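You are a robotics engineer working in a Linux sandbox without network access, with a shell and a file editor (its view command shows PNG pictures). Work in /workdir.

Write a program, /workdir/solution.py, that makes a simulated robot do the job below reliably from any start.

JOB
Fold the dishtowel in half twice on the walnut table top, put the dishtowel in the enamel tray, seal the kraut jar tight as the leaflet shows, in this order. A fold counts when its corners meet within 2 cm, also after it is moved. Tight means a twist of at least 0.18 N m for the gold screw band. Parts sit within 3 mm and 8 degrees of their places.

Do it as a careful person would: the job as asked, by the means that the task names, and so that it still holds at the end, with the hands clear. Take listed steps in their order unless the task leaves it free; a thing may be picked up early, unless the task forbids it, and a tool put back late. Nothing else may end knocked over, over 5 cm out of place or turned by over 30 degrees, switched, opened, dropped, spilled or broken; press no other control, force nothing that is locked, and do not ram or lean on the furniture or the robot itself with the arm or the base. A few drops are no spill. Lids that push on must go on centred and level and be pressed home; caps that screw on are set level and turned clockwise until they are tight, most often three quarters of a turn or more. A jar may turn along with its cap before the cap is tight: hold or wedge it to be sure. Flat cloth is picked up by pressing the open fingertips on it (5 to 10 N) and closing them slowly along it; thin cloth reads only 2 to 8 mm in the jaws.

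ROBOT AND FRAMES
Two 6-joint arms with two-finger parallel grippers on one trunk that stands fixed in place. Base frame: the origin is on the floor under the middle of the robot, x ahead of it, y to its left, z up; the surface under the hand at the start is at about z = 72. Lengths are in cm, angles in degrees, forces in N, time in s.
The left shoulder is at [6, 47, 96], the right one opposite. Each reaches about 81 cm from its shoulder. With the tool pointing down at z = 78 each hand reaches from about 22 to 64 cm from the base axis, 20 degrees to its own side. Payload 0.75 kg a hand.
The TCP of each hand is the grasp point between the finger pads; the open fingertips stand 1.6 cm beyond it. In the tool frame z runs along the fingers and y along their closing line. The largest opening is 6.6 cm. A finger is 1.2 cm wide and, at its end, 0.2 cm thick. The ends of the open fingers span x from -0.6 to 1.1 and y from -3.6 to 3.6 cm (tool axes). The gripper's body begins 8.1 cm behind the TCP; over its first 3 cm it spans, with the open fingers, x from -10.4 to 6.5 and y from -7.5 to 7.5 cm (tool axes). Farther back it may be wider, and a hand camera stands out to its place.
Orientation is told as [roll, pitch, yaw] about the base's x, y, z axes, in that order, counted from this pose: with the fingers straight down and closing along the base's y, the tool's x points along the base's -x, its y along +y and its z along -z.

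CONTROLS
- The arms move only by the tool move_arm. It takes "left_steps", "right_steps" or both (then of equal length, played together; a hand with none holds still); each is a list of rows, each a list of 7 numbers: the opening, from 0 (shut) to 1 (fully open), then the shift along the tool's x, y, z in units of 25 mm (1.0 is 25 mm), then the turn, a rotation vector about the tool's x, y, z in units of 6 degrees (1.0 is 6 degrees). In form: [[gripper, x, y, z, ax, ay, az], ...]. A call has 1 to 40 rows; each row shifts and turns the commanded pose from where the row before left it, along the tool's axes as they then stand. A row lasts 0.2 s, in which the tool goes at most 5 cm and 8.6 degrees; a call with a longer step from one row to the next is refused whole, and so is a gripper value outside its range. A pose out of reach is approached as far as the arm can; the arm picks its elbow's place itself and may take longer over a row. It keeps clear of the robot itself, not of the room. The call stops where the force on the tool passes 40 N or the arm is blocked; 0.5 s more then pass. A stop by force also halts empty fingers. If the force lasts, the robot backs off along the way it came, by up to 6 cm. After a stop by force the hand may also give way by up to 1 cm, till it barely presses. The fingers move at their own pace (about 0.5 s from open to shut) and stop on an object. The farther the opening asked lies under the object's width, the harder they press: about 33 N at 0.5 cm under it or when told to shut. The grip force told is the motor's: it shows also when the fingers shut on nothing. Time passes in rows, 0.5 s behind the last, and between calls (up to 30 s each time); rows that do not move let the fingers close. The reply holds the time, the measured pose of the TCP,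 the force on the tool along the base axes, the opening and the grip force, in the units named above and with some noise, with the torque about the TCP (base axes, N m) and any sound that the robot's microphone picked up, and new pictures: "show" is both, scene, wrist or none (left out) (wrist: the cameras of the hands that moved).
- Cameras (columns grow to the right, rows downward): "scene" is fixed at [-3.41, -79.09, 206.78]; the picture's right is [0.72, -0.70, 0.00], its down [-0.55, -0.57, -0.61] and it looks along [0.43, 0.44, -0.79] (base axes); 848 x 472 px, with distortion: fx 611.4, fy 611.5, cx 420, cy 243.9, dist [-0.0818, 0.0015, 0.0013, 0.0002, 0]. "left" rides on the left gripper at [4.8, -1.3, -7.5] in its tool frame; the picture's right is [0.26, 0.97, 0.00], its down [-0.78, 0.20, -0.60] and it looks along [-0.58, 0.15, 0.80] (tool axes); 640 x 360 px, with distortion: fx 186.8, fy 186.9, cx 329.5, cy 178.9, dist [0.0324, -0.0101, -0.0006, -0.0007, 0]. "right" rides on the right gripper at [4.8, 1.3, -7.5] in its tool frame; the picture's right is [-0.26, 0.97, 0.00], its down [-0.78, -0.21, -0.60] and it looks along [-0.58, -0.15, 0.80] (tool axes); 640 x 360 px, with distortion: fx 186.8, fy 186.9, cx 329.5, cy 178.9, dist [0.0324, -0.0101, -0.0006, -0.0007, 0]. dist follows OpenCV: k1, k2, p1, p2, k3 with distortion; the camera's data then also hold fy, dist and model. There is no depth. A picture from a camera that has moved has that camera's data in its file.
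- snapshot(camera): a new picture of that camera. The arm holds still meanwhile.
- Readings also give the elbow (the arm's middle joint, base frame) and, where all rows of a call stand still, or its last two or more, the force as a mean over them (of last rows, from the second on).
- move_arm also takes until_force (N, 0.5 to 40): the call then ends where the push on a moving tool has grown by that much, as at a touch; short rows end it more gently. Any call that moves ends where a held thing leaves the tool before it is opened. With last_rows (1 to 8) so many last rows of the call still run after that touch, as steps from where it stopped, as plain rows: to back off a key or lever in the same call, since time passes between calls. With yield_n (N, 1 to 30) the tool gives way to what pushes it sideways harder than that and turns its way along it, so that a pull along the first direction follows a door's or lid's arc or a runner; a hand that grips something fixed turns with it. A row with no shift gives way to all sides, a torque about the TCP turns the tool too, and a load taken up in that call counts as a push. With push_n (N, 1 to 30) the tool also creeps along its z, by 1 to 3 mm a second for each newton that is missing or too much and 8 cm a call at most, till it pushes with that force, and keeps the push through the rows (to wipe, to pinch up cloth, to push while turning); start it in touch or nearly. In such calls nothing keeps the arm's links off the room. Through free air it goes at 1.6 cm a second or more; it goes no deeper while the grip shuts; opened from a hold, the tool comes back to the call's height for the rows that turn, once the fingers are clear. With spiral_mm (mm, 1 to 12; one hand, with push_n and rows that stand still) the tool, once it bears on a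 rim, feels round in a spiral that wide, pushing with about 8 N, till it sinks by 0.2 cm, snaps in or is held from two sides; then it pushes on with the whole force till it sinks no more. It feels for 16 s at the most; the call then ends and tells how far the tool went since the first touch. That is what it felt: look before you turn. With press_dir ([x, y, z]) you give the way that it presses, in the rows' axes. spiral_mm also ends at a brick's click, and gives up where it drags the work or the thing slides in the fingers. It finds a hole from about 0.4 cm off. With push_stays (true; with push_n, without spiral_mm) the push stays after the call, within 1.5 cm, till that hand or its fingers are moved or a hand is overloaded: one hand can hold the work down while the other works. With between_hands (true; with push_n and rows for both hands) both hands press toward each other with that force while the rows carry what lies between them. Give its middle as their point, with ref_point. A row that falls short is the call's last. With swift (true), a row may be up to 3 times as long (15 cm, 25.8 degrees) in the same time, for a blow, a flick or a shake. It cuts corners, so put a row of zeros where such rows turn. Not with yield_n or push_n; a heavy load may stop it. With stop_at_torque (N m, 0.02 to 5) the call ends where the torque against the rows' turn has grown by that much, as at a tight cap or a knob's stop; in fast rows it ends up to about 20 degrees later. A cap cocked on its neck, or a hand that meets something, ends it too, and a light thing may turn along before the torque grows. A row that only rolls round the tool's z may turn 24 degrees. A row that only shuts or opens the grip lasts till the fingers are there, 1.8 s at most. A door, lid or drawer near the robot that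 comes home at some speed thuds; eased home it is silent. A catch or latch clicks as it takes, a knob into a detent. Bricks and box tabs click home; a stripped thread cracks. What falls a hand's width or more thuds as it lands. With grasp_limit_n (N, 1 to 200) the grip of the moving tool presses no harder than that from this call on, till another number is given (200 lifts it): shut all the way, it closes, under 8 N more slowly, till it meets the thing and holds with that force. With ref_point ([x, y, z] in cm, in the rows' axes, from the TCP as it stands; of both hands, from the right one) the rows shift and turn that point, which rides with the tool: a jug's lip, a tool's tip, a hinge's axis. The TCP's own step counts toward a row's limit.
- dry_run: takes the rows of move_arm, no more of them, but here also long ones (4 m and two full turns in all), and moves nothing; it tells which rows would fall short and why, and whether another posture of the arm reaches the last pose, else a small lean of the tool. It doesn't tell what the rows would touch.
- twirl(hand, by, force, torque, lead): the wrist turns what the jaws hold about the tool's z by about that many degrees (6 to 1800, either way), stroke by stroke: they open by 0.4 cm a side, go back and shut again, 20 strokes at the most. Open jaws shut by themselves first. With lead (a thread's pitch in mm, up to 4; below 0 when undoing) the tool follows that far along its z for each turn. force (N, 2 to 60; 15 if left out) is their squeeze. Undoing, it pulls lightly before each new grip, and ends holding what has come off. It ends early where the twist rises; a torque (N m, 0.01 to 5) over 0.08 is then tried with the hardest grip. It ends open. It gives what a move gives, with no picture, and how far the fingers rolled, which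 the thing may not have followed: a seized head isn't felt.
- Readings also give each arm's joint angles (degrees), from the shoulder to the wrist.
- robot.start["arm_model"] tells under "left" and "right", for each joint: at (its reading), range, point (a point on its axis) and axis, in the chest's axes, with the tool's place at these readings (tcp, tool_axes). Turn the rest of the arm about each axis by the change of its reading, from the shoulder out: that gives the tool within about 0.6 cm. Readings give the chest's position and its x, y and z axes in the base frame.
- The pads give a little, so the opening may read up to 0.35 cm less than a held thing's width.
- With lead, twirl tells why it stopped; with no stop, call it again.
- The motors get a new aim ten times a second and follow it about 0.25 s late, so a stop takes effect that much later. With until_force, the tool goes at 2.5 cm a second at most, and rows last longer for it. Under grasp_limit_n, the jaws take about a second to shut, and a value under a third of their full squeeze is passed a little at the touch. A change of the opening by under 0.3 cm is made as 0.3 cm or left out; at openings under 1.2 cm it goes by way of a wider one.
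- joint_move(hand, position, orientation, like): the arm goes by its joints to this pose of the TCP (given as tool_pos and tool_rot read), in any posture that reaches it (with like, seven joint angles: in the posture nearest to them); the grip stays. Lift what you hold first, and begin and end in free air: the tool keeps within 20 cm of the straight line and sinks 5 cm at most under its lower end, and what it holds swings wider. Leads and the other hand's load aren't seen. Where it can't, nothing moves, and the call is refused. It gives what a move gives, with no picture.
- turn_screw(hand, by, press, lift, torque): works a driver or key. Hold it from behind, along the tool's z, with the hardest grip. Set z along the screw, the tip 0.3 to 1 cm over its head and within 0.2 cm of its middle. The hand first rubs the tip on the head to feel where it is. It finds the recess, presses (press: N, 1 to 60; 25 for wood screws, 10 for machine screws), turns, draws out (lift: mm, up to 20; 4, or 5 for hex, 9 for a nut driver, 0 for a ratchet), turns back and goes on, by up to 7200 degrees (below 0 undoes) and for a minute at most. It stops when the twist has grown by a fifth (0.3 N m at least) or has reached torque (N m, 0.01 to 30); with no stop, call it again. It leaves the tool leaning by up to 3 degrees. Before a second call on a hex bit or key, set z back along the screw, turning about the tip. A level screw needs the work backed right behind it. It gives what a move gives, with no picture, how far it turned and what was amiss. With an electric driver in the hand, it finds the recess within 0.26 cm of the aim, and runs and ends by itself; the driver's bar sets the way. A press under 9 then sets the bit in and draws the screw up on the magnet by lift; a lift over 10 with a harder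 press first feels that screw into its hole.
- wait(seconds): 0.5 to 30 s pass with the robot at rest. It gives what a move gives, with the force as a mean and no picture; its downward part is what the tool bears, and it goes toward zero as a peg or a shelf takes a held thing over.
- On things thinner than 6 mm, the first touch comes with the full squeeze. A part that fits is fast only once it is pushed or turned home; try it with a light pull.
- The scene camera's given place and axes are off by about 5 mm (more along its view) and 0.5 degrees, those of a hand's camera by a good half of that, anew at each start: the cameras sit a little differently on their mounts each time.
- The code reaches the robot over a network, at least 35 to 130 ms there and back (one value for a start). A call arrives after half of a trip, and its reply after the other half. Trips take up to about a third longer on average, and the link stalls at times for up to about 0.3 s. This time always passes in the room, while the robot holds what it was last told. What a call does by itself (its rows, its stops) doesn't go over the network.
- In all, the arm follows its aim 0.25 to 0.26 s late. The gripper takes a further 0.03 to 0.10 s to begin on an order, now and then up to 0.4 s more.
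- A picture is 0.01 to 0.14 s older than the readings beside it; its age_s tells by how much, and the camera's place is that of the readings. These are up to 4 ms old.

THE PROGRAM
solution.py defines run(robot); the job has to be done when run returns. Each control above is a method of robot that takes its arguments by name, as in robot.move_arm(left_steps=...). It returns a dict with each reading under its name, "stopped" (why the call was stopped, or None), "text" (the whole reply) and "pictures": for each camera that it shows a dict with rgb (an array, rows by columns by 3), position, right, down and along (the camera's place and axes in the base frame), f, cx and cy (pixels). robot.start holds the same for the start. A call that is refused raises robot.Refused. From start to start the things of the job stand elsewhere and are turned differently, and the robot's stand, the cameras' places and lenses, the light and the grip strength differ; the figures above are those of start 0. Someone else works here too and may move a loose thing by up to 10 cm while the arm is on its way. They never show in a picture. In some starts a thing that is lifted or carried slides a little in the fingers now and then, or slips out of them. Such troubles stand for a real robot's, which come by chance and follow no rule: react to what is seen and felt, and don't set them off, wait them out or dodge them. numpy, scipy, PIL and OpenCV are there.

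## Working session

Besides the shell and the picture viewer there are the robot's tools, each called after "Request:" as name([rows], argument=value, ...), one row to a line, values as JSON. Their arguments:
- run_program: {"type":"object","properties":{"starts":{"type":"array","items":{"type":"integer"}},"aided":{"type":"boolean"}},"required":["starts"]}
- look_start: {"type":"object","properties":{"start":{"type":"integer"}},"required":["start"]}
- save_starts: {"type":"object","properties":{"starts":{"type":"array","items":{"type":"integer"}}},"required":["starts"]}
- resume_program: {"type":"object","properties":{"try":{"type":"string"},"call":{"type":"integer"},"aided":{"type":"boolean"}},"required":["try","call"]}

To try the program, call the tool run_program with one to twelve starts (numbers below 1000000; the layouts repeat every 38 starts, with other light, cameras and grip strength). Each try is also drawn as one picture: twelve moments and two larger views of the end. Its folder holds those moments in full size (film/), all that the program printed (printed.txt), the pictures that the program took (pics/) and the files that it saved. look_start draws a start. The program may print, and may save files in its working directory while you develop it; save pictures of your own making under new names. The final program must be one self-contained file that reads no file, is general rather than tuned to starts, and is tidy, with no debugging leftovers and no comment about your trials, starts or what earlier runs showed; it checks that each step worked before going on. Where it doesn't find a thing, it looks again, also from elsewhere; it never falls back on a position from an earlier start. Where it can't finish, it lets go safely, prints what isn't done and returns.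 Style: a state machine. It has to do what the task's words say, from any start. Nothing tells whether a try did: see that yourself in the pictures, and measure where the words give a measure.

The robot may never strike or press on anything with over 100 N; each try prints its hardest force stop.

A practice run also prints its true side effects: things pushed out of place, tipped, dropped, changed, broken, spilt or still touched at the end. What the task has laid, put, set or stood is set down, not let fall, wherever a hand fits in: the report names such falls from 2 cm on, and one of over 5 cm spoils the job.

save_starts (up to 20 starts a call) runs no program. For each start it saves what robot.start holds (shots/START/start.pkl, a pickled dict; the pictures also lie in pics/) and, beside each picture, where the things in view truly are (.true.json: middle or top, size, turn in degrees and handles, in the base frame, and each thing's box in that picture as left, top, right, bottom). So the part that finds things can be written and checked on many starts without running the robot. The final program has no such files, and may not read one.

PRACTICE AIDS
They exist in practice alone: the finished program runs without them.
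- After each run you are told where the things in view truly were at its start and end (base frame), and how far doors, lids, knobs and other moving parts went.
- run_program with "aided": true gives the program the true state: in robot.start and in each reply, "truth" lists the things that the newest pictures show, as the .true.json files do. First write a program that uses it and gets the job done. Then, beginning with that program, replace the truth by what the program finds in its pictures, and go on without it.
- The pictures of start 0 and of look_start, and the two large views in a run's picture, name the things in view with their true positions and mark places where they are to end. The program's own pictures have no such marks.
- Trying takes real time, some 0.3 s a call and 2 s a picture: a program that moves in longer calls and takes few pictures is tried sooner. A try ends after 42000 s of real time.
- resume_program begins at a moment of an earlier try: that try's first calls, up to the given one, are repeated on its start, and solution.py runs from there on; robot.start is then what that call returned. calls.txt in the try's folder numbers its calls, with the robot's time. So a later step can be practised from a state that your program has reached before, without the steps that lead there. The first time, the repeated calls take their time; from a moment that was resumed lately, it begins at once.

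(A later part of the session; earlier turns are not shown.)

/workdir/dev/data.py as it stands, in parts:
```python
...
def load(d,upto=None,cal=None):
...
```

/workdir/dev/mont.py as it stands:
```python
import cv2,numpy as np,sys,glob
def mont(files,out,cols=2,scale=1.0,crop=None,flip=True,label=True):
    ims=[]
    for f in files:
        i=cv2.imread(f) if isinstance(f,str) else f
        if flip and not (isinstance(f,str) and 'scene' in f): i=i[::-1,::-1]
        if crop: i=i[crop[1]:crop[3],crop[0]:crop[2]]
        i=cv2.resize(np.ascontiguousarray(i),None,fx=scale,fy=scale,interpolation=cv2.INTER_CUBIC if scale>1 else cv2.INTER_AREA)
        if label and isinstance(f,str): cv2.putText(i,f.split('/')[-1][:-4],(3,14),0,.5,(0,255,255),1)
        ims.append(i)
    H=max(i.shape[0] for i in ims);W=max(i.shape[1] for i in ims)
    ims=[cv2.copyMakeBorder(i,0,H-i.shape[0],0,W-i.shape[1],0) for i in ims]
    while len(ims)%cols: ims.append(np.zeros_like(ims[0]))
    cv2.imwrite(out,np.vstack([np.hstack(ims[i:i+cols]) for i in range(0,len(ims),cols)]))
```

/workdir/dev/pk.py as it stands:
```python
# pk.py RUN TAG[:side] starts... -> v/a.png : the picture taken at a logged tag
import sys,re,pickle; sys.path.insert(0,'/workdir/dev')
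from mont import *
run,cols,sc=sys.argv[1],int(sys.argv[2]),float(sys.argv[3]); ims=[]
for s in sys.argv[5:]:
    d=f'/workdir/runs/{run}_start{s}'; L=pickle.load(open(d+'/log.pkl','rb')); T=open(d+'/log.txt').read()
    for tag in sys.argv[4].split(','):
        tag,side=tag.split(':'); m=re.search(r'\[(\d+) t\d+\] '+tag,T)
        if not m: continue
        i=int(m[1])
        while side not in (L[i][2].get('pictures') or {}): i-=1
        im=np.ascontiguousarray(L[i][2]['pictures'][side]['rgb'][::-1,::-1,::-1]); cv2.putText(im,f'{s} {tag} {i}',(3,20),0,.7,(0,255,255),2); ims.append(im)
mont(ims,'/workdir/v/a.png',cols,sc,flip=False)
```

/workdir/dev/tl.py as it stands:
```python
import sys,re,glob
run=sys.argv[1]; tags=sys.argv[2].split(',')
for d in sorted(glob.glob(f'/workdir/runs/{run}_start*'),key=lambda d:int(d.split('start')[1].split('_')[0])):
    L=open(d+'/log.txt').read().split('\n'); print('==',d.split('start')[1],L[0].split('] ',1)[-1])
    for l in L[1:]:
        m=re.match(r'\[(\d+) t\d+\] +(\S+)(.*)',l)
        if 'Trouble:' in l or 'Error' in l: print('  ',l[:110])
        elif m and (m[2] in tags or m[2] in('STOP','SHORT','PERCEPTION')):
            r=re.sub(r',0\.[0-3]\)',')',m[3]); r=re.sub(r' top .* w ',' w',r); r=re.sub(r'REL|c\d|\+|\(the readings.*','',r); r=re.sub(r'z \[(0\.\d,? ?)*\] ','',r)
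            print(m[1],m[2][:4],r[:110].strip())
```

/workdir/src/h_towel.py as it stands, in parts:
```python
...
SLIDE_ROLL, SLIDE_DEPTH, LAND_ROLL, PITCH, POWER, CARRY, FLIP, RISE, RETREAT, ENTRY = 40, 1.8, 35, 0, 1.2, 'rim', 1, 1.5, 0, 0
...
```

```bash
cd /workdir; python3 dev/pk.py 032 3 0.62 before:left,spun:left,slid:right 0 2 4 5 11
```

```text
(no output)
```

View /workdir/v/a.png

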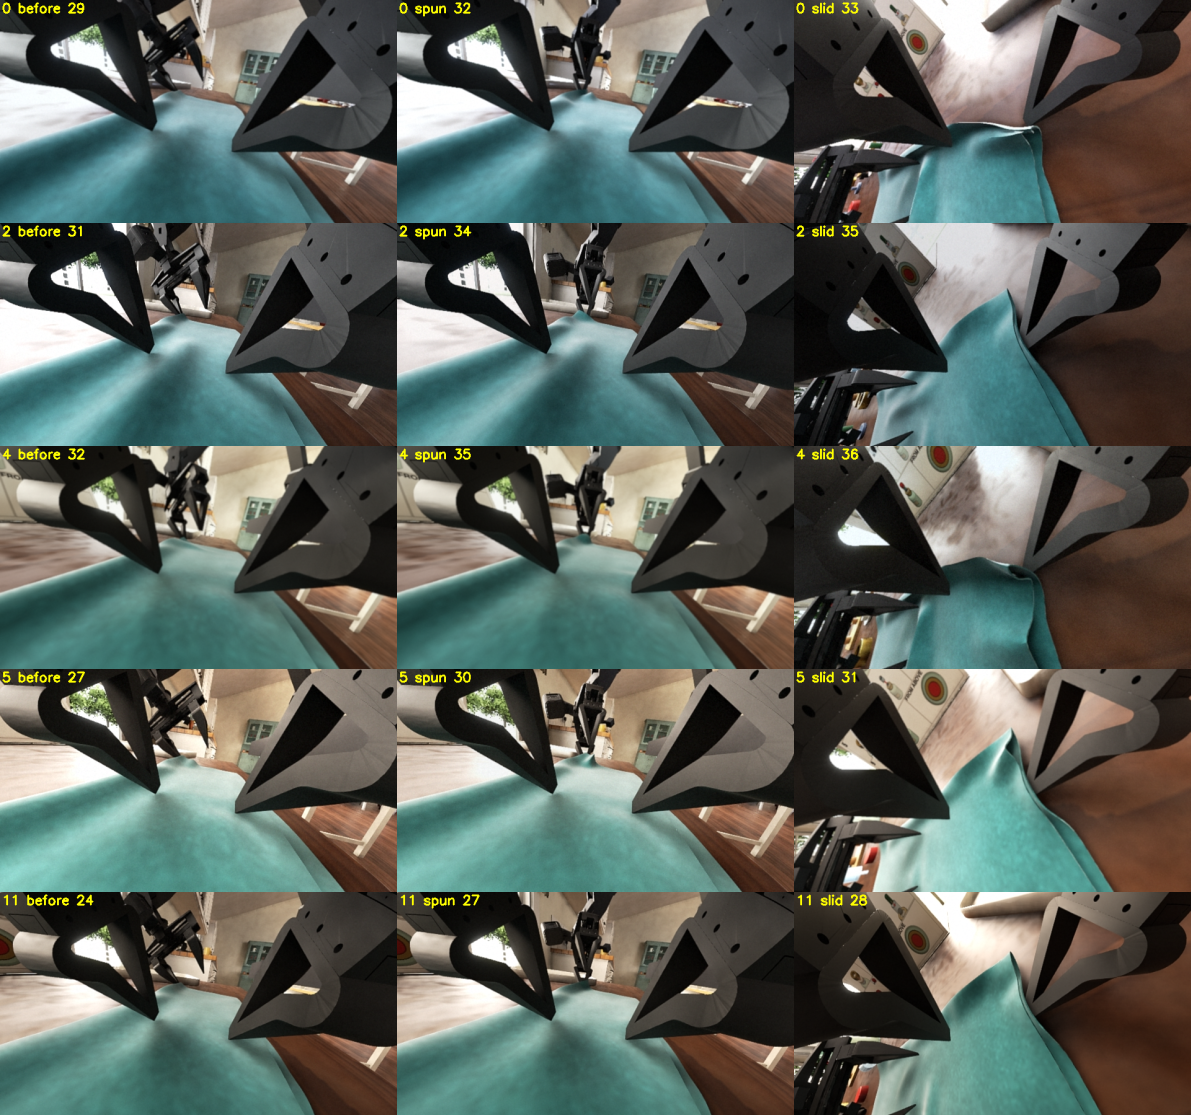

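```bash
cd /workdir
for r in 032_start2 032_start5 032_start11 031_start2 031_start5 031_start44 031_start11; do echo == $r; grep -E "dragged|falling|landed|landing" runs/$r/log.txt | cut -c1-170; done; python3 dev/pk.py 032 3 0.62 gripped:right,falling:right,taken:right 2 5 11
```

```text
== 032_start2
[41 t88] dragged REL c0(+0.6,+0.2) c3(-0.6,-0.2) c2(-34.1,-0.3) c1(-31.6,+0.3) max 37.8 z [0.2, 0.1, 15.2, 15.9] top 88.8 m [29.1, -11.5] w 0.24
[42 t92] landing [ 35.85 -14.27   0.  ] 88.77578896705941 35
[44 t96] falling REL c0(+0.6,+0.2) c3(-0.6,-0.2) c2(-7.6,-1.9) c1(-6.7,-5.9) max 13.3 z [0.2, 0.1, 10.4, 8.9] top 85.6 m [29.1, -11.6] w 0.24
[46 t100] landed REL c0(+0.6,+0.2) c3(-0.6,-0.2) c2(-0.9,-0.6) c1(-2.7,-5.6) max 6.7 z [0.2, 0.1, 1.5, 0.4] top 75.1 m [29.1, -11.3] w 0.24
== 032_start5
[37 t75] dragged REL c0(+0.6,+0.2) c3(-0.6,-0.2) c2(-34.4,+0.1) c1(-32.4,+0.4) max 38.0 z [0.2, 0.1, 14.9, 15.8] top 89.1 m [28.6, -9.4] w 0.24
[38 t79] landing [ 35.01 -11.96   0.  ] 87.44894099877851 35
[40 t83] falling REL c0(+0.6,+0.2) c3(-0.7,-0.2) c2(-7.1,-2.7) c1(-6.6,-5.0) max 12.7 z [0.2, 0.1, 9.9, 9.1] top 85.6 m [28.6, -9.4] w 0.24
[42 t86] landed REL c0(+0.7,+0.2) c3(-0.7,-0.2) c2(-0.3,-0.6) c1(-2.3,-5.8) max 6.7 z [0.2, 0.1, 1.0, 0.3] top 75.4 m [28.6, -9.2] w 0.24
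== 032_start11
[34 t68] dragged REL c0(+0.7,+0.3) c3(-0.7,-0.3) c2(-35.0,-0.2) c1(-34.5,-0.1) max 38.4 z [0.2, 0.1, 14.3, 14.0] top 88.8 m [27.4, -10.4] w 0.24
[35 t72] landing [ 34.35 -12.81   0.  ] 88.78235471588413 35
[37 t77] falling REL c0(+0.7,+0.3) c3(-0.7,-0.3) c2(-9.0,-0.1) c1(-6.8,-5.0) max 15.0 z [0.2, 0.1, 11.6, 8.9] top 85.8 m [27.2, -10.4] w 0.24
[39 t80] landed REL c0(+0.8,+0.3) c3(-0.8,-0.3) c2(-0.5,-0.1) c1(-0.8,-0.1) max 1.7 z [0.2, 0.1, 1.2, 0.8] top 75.3 m [27.4, -10.0] w 0.24
== 031_start2
[31 t77] dragged REL c0(+0.8,+0.1) c3(-0.8,-0.1) c2(-34.3,+0.1) c1(-33.9,-0.0) max 38.0 z [0.1, 0.1, 14.6, 14.5] top 88.8 m [29.3, -11.3] w 0.24
[32 t81] landing [ 36.  -13.8   0. ] 88.50716547965285 35
[34 t86] falling REL c0(+0.8,+0.1) c3(-0.8,-0.1) c2(-8.3,-0.8) c1(-6.5,-4.5) max 14.1 z [0.1, 0.1, 10.8, 8.8] top 85.6 m [29.2, -11.4] w 0.24
[36 t89] landed REL c0(+0.8,+0.1) c3(-0.8,-0.0) c2(-0.1,-0.4) c1(-0.2,-0.3) max 1.6 z [0.1, 0.1, 1.1, 0.8] top 75.2 m [29.4, -11.0] w 0.24
== 031_start5
[30 t76] dragged REL c0(+0.6,+0.2) c3(-0.7,-0.2) c2(-34.5,-0.7) c1(-32.2,+0.1) max 38.1 z [0.2, 0.1, 14.8, 16.0] top 88.9 m [27.6, -8.4] w 0.24
[31 t80] landing [ 34.04 -10.87   0.  ] 89.42400689536562 35
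[33 t84] falling REL c0(+0.6,+0.2) c3(-0.7,-0.2) c2(-7.2,-2.1) c1(-7.1,-2.5) max 13.0 z [0.2, 0.1, 10.4, 10.0] top 86.0 m [27.6, -8.4] w 0.24
[35 t88] landed REL c0(+0.7,+0.3) c3(-0.7,-0.3) c2(+0.1,-0.4) c1(+0.0,-0.5) max 1.5 z [0.2, 0.1, 1.1, 0.8] top 75.3 m [27.6, -8.3] w 0.24
== 031_start44
[30 t75] dragged REL c0(+0.6,+0.4) c3(-0.6,-0.4) c2(-33.6,-0.5) c1(-33.4,-0.4) max 37.5 z [0.2, 0.1, 15.6, 15.5] top 88.7 m [28.2, -11.6] w 0.26
[31 t80] landing [ 33.95 -14.     0.  ] 90.5972918656876 35
[33 t84] falling REL c0(+0.7,+0.4) c3(-0.7,-0.5) c2(-11.0,-0.1) c1(-7.7,-2.4) max 17.9 z [0.2, 0.1, 13.7, 10.5] top 85.8 m [28.2, -11.6] w 0.26
[35 t87] landed REL c0(+0.7,+0.4) c3(-0.7,-0.4) c2(-1.8,-0.3) c1(-0.2,-0.2) max 4.1 z [0.1, 0.1, 3.3, 1.2] top 75.5 m [28.2, -11.4] w 0.26
== 031_start11
[29 t72] dragged REL c0(+0.6,+0.2) c3(-0.7,-0.2) c2(-34.5,+0.7) c1(-33.5,+1.0) max 38.1 z [0.2, 0.1, 14.7, 15.0] top 88.8 m [27.5, -10.4] w 0.24
[30 t76] landing [ 34.54 -13.03   0.  ] 88.3928044497017 35
[32 t80] falling REL c0(+0.7,+0.2) c3(-0.7,-0.2) c2(-8.2,-0.6) c1(-6.9,-4.4) max 13.9 z [0.2, 0.1, 10.9, 8.9] top 85.8 m [27.5, -10.5] w 0.24
[34 t84] landed REL c0(+0.7,+0.2) c3(-0.7,-0.2) c2(-0.5,-0.1) c1(-0.6,-0.2) max 1.6 z [0.2, 0.1, 1.2, 0.8] top 75.2 m [27.5, -10.1] w 0.24
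```

View /workdir/v/a.png

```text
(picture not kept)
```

```bash
cd /workdir; grep -E "scooped|taken|hanging|halfway|down|tray" runs/032_start11/log.txt runs/032_start2/log.txt | cut -d: -f2| cut -c1-170; python3 dev/pk.py 032 4 0.5 scooped:right,hanging:right,halfway:right,down:right 11 2 4 8
```

```text
[43 t92] tray [0.9  0.44 0.  ] 32
[48 t102] scooped REL c0(+0.7,+0.3) c3(-0.7,-0.3) c2(-0.5,+0.1) c1(-0.7,+0.2) max 1.5 z [0.2, 0.1, 0.6, 0.4] top 75.1 m [27.4, -9.5] w 6.0
[50 t105] taken REL c0(+0.7,+0.2) c3(-0.7,-0.2) c2(-1.5,+0.4) c1(-1.5,+0.4) max 2.3 z [0.2, 0.1, 0.6, 0.4] top 76.1 m [27.5, -9.3] w 0.86
[53 t114] hanging REL c0(-1.9,-10.4) c3(+1.9,+10.4) c2(+5.4,+12.8) c1(+8.5,-5.7) max 24.8 z [0.1, 2.5, 4.9, 0.1] top 95.4 m [39.6, -41.1] w 0.24
[55 t119] halfway REL c0(-1.3,-11.1) c3(+1.3,+11.1) c2(+2.7,+15.1) c1(+7.4,-4.8) max 26.5 z [0.1, 0.1, 1.8, 0.1] top 82.8 m [39.0, -40.4] w 0.24
[57 t122] down REL c0(+1.0,-10.5) c3(-1.0,+10.5) c2(-3.3,+14.1) c1(+4.7,-1.7) max 25.1 z [0.1, 0.6, 0.5, 4.7] top 77.3 m [41.3, -41.4] w 0.24
[55 t128] tray [0.96 0.28 0.  ] 32
[62 t139] scooped REL c0(+0.6,+0.2) c3(-0.6,-0.2) c2(-0.8,-0.4) c1(-3.1,-5.4) max 6.6 z [0.2, 0.1, 0.6, 0.4] top 74.4 m [28.8, -8.8] w 5.97
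[64 t144] taken REL c0(+0.6,+0.1) c3(-0.6,-0.1) c2(-1.6,-0.8) c1(-3.5,-5.1) max 6.6 z [0.2, 0.1, 0.6, 0.4] top 76.0 m [28.8, -8.0] w 0.9
[67 t153] hanging REL c0(-3.0,-10.2) c3(+3.0,+10.2) c2(+4.7,+8.5) c1(+12.6,+2.0) max 21.3 z [0.1, 2.1, 4.1, 0.1] top 95.6 m [37.2, -43.9] w 0.87
[69 t157] halfway REL c0(-4.1,-10.4) c3(+4.1,+10.4) c2(+2.6,+10.4) c1(+9.0,+5.6) max 22.4 z [0.2, 0.2, 0.5, 0.2] top 82.9 m [35.3, -43.2] w 0.84
[71 t160] down REL c0(-0.5,-10.8) c3(+0.5,+10.8) c2(-1.2,+10.1) c1(+1.7,+8.6) max 21.6 z [0.1, 0.5, 0.7, 4.0] top 77.0 m [38.0, -43.3] w 0.87
```

View /workdir/v/a.png

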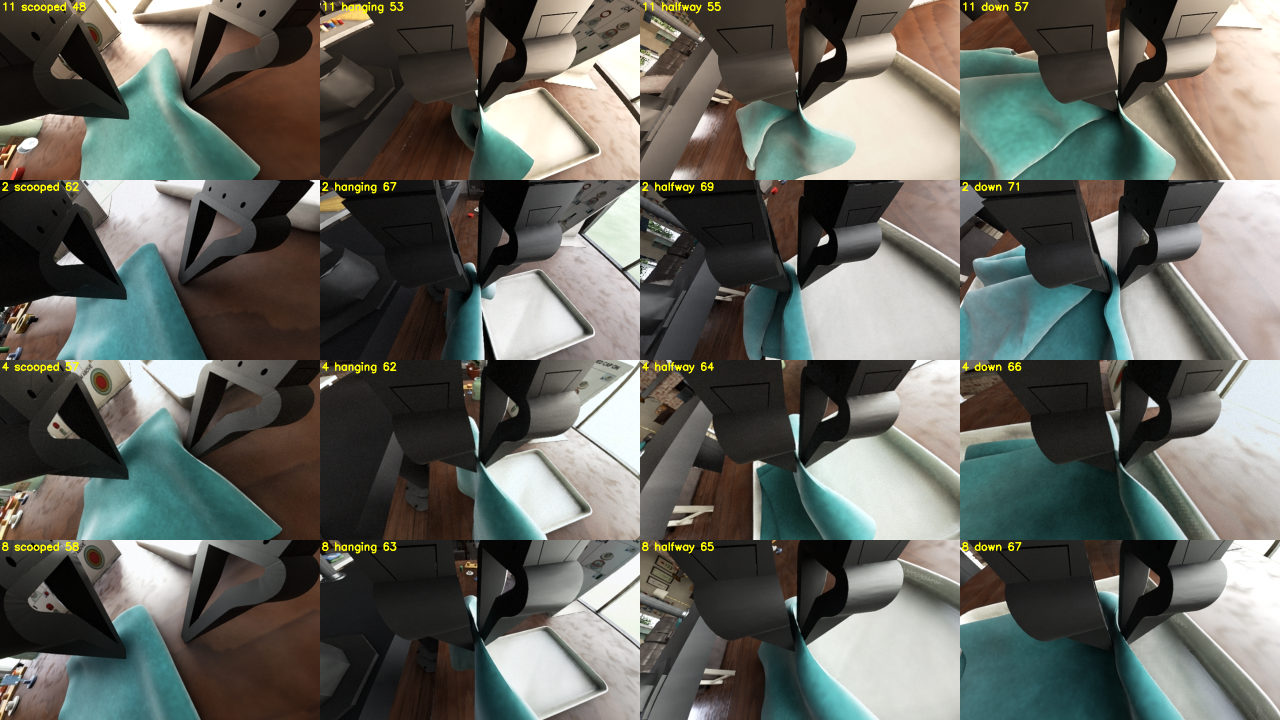

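```bash
cd /workdir; cat dev/x12.py | cut -c1-260; for d in runs/028_start*; do echo "== $d"; grep -v -E "STOP|^ " $d/log.txt | cut -c1-140 | tail -n +2 | grep -i -E "REL|Trouble|spread" | tail -3; done
```

```text
V1=((0,.15,.6,.85,1),(0,25,25,8,0)); V2=((0,.15,.4,.75,1),(0,30,45,20,0)); V3=((0,.15,.45,.75,.9,1),(0,40,65,40,22,0)); V4=((0,.12,.3,.55,.8,1),(0,22,30,10,4,0)); V5=((0,.1,.3,.6,.8,1),(0,35,55,25,7,0))
PLAN={0:(V1,10,('low','mid','flap'),30,1.5,'C',6),7:(V2,10,('flap','low','out'),22,2.,'C',8),14:(V3,10,('mid','low','flap'),30,2.2,'C',5),3:(V4,10,('out','mid','low'),22,1.5,'drag',7),
      4:(V5,10,('low','flap','out'),30,1.5,'drag',9),6:(V1,22,('flap','out','mid'),22,2.,'drag',5.5),13:(V2,22,('out','low','mid'),30,2.2,'drag',7),2:(V3,22,('low','out','mid'),22,1.5,'hang',15),
      5:(V4,22,('flap','mid','low'),30,1.5,'hang',13),8:(V5,22,('mid','flap','low'),22,2.,'hang',10),11:(V2,10,('low','mid','out'),30,2.2,'hang',10),44:(V1,10,('mid','out','low'),30,2.,'hang',17)}
def experiment(tap):
    rig=new_rig(tap); scene,_=cached_calibration(rig); h=Handler(rig,scene); L,R=rig.arms; rig.call('snapshot',camera='scene')
    prof,speed,extra,rho,depth,how,par=PLAN[START]; E=tap.T[NAMES['table']]['top'][0]-34.5; log(PLAN[START],E)
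    t,ax,ay=tray_frame(h); xe=max(35,E+4.5); wall=max([q[1] for s in np.linspace(-1,1,9) if (q:=t+ay*11+ax*13.5*s)[0]<xe+22]+[-99]); yo=max(wall+21,min(-6,corners().mean(0)[1])); log('yo',yo)
    fold_a(rig,17.6,xe,yo,22); wiper(rig,prof,1.,speed,extra); top_view(rig,h,R,packet()+Y*12+X*8)
    rehang(rig,xe+1,yo+8,rho,depth); home(rig,[L]); top_view(rig,h,R,packet()+Y*12+X*8)
    transfer6(rig,h,how,par,rho,depth)
== runs/028_start0
[16 t49] flap REL c0(+0.3,-0.9) c3(-0.3,+0.9) c2(-0.6,-1.3) c1(-4.2,+3.1) max 6.0 z [0.1, 0.1, 0.3, 0.3] top 75.1 m [40.8, 19.4] open 0.29
[18 t52] released REL c0(+0.3,-0.9) c3(-0.3,+0.9) c2(-0.6,-1.3) c1(-4.2,+3.1) max 6.0 z [0.1, 0.1, 0.3, 0.3] top 75.4 m [40.8, 19.4] open 0.
<run_path>.Trouble: a move was cut short: left hand out of reach, approached as far as the arm can
== runs/028_start11
[16 t50] out REL c0(+0.4,-0.3) c3(-0.4,+0.4) c2(-0.8,-0.9) c1(-4.8,+3.1) max 6.2 z [0.1, 0.2, 0.4, 0.1] top 75.5 m [41.6, 17.8] open 0.29
[18 t54] released REL c0(+0.4,-0.3) c3(-0.4,+0.4) c2(-0.8,-0.8) c1(-4.8,+3.1) max 6.2 z [0.1, 0.2, 0.4, 0.1] top 75.3 m [41.6, 17.8] open 0.
<run_path>.Trouble: a move was cut short: left hand out of reach, approached as far as the arm can
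== runs/028_start13
[37 t111] scooped REL c0(+0.6,-0.2) c3(-0.6,+0.2) c2(-4.9,-4.9) c1(-10.3,+3.8) max 11.7 z [0.1, 0.2, 0.3, 0.3] top 76.8 m [40.2, -7.6] open 
[41 t122] down REL c0(+0.8,-0.1) c3(-0.8,+0.1) c2(-7.4,-1.9) c1(-12.1,+11.4) max 17.3 z [0.5, 0.7, 1.0, 0.3] top 79.0 m [36.2, -36.0] open 0
[43 t126] tray REL c0(+0.8,-0.2) c3(-0.8,+0.2) c2(-7.5,-1.9) c1(-12.2,+11.2) max 17.3 z [0.5, 0.7, 1.0, 0.3] top 78.9 m [36.2, -36.0] open 0
== runs/028_start14
[38 t109] scooped REL c0(+0.2,-2.5) c3(-0.2,+2.5) c2(+6.9,+15.0) c1(+4.5,+11.8) max 18.7 z [0.1, 0.1, 0.1, 0.3] top 78.5 m [45.2, 3.1] open 
[42 t120] down REL c0(+0.2,-2.5) c3(-0.2,+2.5) c2(+6.9,+15.0) c1(+4.5,+11.8) max 18.7 z [0.1, 0.1, 0.1, 0.3] top 78.5 m [45.2, 3.1] open 0.3
[44 t124] tray REL c0(+0.2,-2.5) c3(-0.2,+2.5) c2(+6.9,+15.0) c1(+4.5,+11.8) max 18.7 z [0.1, 0.1, 0.1, 0.3] top 78.5 m [45.2, 3.1] open 0.3
== runs/028_start2
[17 t51] mid REL c0(+1.2,-0.2) c3(-1.1,+0.2) c2(-3.7,-6.6) c1(+1.8,-6.2) max 8.1 z [0.1, 0.2, 0.3, 1.5] top 75.7 m [47.4, 10.0] open 0.26
[19 t55] released REL c0(+1.2,-0.1) c3(-1.2,+0.2) c2(-3.3,-6.4) c1(+2.2,-5.4) max 7.7 z [0.1, 0.2, 0.3, 1.5] top 75.6 m [48.6, 9.3] open 0.2
<run_path>.Trouble: a move was cut short: right hand out of reach, approached as far as the arm can
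== runs/028_start3
[20 t53] released REL c0(+0.8,-0.1) c3(-0.8,+0.2) c2(+4.6,-6.5) c1(+1.4,-3.8) max 8.5 z [0.1, 0.3, 0.1, 0.2] top 76.0 m [47.0, 20.6] open 0.
[26 t65] scooped REL c0(+0.8,-0.2) c3(-0.8,+0.2) c2(+4.8,-6.3) c1(+1.5,-3.6) max 8.5 z [0.1, 0.3, 0.1, 0.2] top 76.0 m [47.2, 20.4] open 0.2
<run_path>.Trouble: a move was cut short: left hand out of reach, approached as far as the arm can
== runs/028_start4
[31 t82] released REL c0(+1.2,+0.1) c3(-1.2,-0.1) c2(+4.7,-6.5) c1(+1.7,-5.0) max 8.7 z [0.1, 0.2, 0.1, 0.2] top 77.4 m [49.3, 11.4] open 0.
[35 t96] staged REL c0(-0.0,+1.2) c3(+0.0,-1.2) c2(+6.5,+4.7) c1(+5.0,+1.7) max 8.8 z [0.1, 0.2, 0.1, 0.2] top 77.4 m [49.2, 11.4] open 0.2
<run_path>.Trouble: no reach right [59.35 -3.35 72.  ] 0.0
== runs/028_start44
[31 t111] low REL c0(+0.8,-0.6) c3(-0.8,+0.7) c2(+1.1,-3.8) c1(-3.2,+0.2) max 6.0 z [0.1, 0.1, 0.1, 0.5] top 75.3 m [42.6, 17.6] open 0.28
[33 t114] released REL c0(+0.8,-0.6) c3(-0.8,+0.7) c2(+1.1,-3.8) c1(-3.2,+0.2) max 6.0 z [0.1, 0.1, 0.1, 0.5] top 75.4 m [42.6, 17.6] open 0
<run_path>.Trouble: a move was cut short: right hand out of reach, approached as far as the arm can
== runs/028_start5
[17 t50] low REL c0(+0.2,-0.5) c3(-0.2,+0.5) c2(-1.2,+1.9) c1(-4.4,+5.0) max 7.2 z [0.1, 0.3, 0.4, 0.5] top 76.6 m [34.1, 22.0] open 0.29
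[19 t53] released REL c0(+0.2,-0.5) c3(-0.2,+0.5) c2(-1.2,+1.9) c1(-4.3,+4.9) max 7.1 z [0.1, 0.2, 0.5, 0.5] top 76.4 m [34.1, 22.0] open 0.
<run_path>.Trouble: a move was cut short: left hand out of reach, approached as far as the arm can
== runs/028_start6
[39 t108] scooped REL c0(+0.6,-0.2) c3(-0.6,+0.2) c2(+2.9,-3.1) c1(-0.1,-3.8) max 4.9 z [0.1, 0.2, 0.1, 0.6] top 75.4 m [32.4, -0.4] open 0.
[43 t120] down REL c0(+0.6,-0.2) c3(-0.6,+0.2) c2(+3.0,-3.1) c1(-0.1,-3.9) max 4.9 z [0.1, 0.2, 0.1, 0.6] top 75.7 m [32.2, 0.2] open 0.28
[45 t123] tray REL c0(+0.6,-0.2) c3(-0.6,+0.2) c2(+3.0,-3.1) c1(-0.1,-3.9) max 4.9 z [0.1, 0.2, 0.1, 0.6] top 75.7 m [32.2, 0.2] open 0.28
== runs/028_start7
[17 t49] out REL c0(+0.6,-0.5) c3(-0.6,+0.4) c2(+0.3,-1.8) c1(-2.4,+0.7) max 3.7 z [0.1, 0.2, 0.2, 0.5] top 76.5 m [44.7, 22.0] open 0.27
[19 t53] released REL c0(+0.6,-0.5) c3(-0.7,+0.5) c2(+0.3,-1.8) c1(-2.5,+1.0) max 4.0 z [0.1, 0.2, 0.2, 0.5] top 76.4 m [44.7, 22.0] open 0.
<run_path>.Trouble: a move was cut short: left hand out of reach, approached as far as the arm can
== runs/028_start8
[17 t51] low REL c0(+0.5,-0.6) c3(-0.4,+0.6) c2(-9.9,+7.0) c1(-7.4,+9.3) max 12.9 z [0.1, 0.2, 0.1, 1.2] top 76.0 m [38.6, 15.0] open 0.32
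[19 t54] released REL c0(+0.5,-0.6) c3(-0.4,+0.6) c2(-10.0,+7.1) c1(-7.4,+9.4) max 13.0 z [0.1, 0.2, 0.1, 1.0] top 75.9 m [38.6, 15.0] open 
<run_path>.Trouble: a move was cut short: left hand out of reach, approached as far as the arm can
```

```bash
cd /workdir; python3 dev/tl.py 032 before,spun,slid | cut -c1-110 | awk '/^==/{printf "\n%s |",$0; next}{printf " %s %s%s",$2,$(NF-1),$NF}'; echo; python3 -c "
import pickle,numpy as np
r=pickle.load(open('shots/0/start.pkl','rb'));print(r['arm_model']['right']['range'])"; python3 dev/pk.py 032 4 0.5 before:right,spun:right 0 2 3 4 5 11 13 44
```

```text
== 0 (1.8, 1.0, 0) | befo (-20.0,7.3)(-19.2,7.3) spun (-19.5,7.8)(-18.6,7.8) slid (-15.7,12.2,-0.5)(-15.1,11.7)
== 2 (1.8, 0, 20) | befo (-19.6,6.9)(-18.9,7.0) spun (-19.6,6.9)(-18.9,7.0) slid (-19.1,7.6)(-18.3,7.6) STOP 53N PERC shouldbe
== 3 (1.8, 1.0, 0) | befo (-20.1,7.1)(-19.6,7.1) spun (-19.6,7.6)(-19.1,7.6) slid (-16.9,10.4,-0.9)(-14.9,11.3) the thefingers
== 4 (1.8, 0, 45) | befo (-19.8,6.9)(-18.8,7.2) spun (-19.7,7.1)(-18.7,7.4) slid (-16.4,11.2)(-15.5,10.9)
== 5 (1.5, 0, 0) | STOP measuredone befo (-19.9,6.4)(-19.1,6.3) spun (-19.8,6.4)(-19.1,6.3) slid (-19.6,6.7)(-18.9,6.5) STOP 56N
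== 6 (1.8, 0, 45) | befo (-19.8,7.1)(-18.9,7.2) spun (-19.8,7.1)(-18.8,7.2) slid (-17.8,9.7)(-16.9,9.6)
== 7 (1.8, 0, 20) | STOP 46N a itsl
== 8 (1.5, 0, 0) | befo (-20.6,7.3)(-18.2,7.9) spun (-20.6,7.3)(-18.2,7.9) slid (-19.4,8.9)(-17.1,9.1) STOP 57N
== 11 (1.8, 1.0, 0) | befo (-19.8,7.3)(-19.0,7.6) spun (-19.3,7.8)(-18.5,8.0) slid (-19.1,8.2)(-18.4,8.3)
== 13 (1.8, 0, 45) | befo (-19.9,7.2)(-18.9,7.7) spun (-19.6,7.6)(-18.6,8.0) slid (-16.1,11.5)(-15.3,11.5)
== 14 (1.8, 0, 20) | befo (-20.8,4.6)(-17.8,9.2) spun (-19.8,5.8)(-16.7,10.1) slid (-16.3,10.5)(-13.7,12.6,-1.1)
== 44 (1.5, 1.0, 0) | befo (-19.9,7.0)(-19.1,7.1) spun (-19.7,7.1)(-18.9,7.2) slid (-15.6,12.1)(-15.0,11.6)
[[-175.0, 175.0], [-104.0, 70.0], [0.0, 0.0], [2.0, 178.0], [-175.0, 175.0], [-105.0, 126.0], [-175.0, 175.0]]
```

View /workdir/v/a.png

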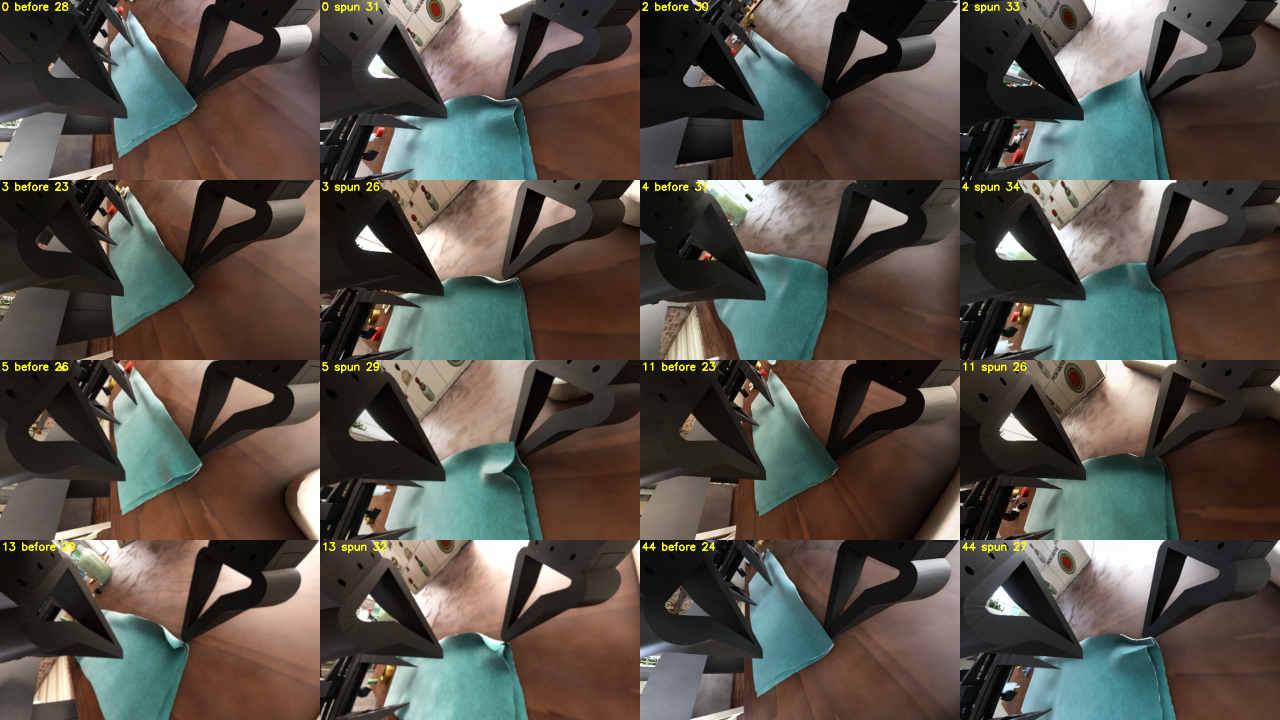

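```bash
cd /workdir; wc -l src/*.py dev/*.py; cat src/h_towel.py
```

```text
   312 src/a_base.py
   270 src/b_view.py
   110 src/c_rig.py
   212 src/d_body.py
   140 src/e_scene.py
   260 src/f_hand.py
   263 src/g_seal.py
   515 src/h_towel.py
    18 dev/a3.py
    72 dev/cl.py
   137 dev/cl2.py
    75 dev/cl3.py
    55 dev/cl4.py
    59 dev/cl5.py
    78 dev/cl6.py
   104 dev/cl7.py
    13 dev/cm.py
    12 dev/col.py
     9 dev/cw.py
    43 dev/data.py
    16 dev/e1.py
    26 dev/e2.py
    30 dev/e3.py
    28 dev/e4.py
    40 dev/e5.py
    16 dev/e6.py
    15 dev/fing.py
    26 dev/fr.py
    16 dev/fr2.py
    10 dev/fr3.py
    89 dev/geo.py
    57 dev/harness.py
    15 dev/j1.py
    10 dev/j2.py
     8 dev/k2.py
    22 dev/kin.py
    21 dev/kv.py
    14 dev/lay.py
    17 dev/loc0.py
     5 dev/m1.py
    78 dev/mock.py
    36 dev/mockc.py
    35 dev/mockd.py
    17 dev/mockt.py
    14 dev/mont.py
    17 dev/ortho.py
    11 dev/ortho2.py
    11 dev/ovl.py
    13 dev/pk.py
    17 dev/pl.py
     6 dev/recal.py
    29 dev/reg.py
    16 dev/roll.py
    79 dev/sfm.py
     4 dev/src.py
     9 dev/t.py
    36 dev/t1.py
    14 dev/tcal.py
    18 dev/tcal2.py
    10 dev/tl.py
    48 dev/vis0.py
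    11 dev/x1.py
    10 dev/x10.py
    11 dev/x11.py
    11 dev/x12.py
    19 dev/x13.py
    16 dev/x2.py
    21 dev/x3.py
    19 dev/x4.py
    24 dev/x5.py
    29 dev/x6.py
    19 dev/x7.py
     9 dev/x8.py
    10 dev/x9.py
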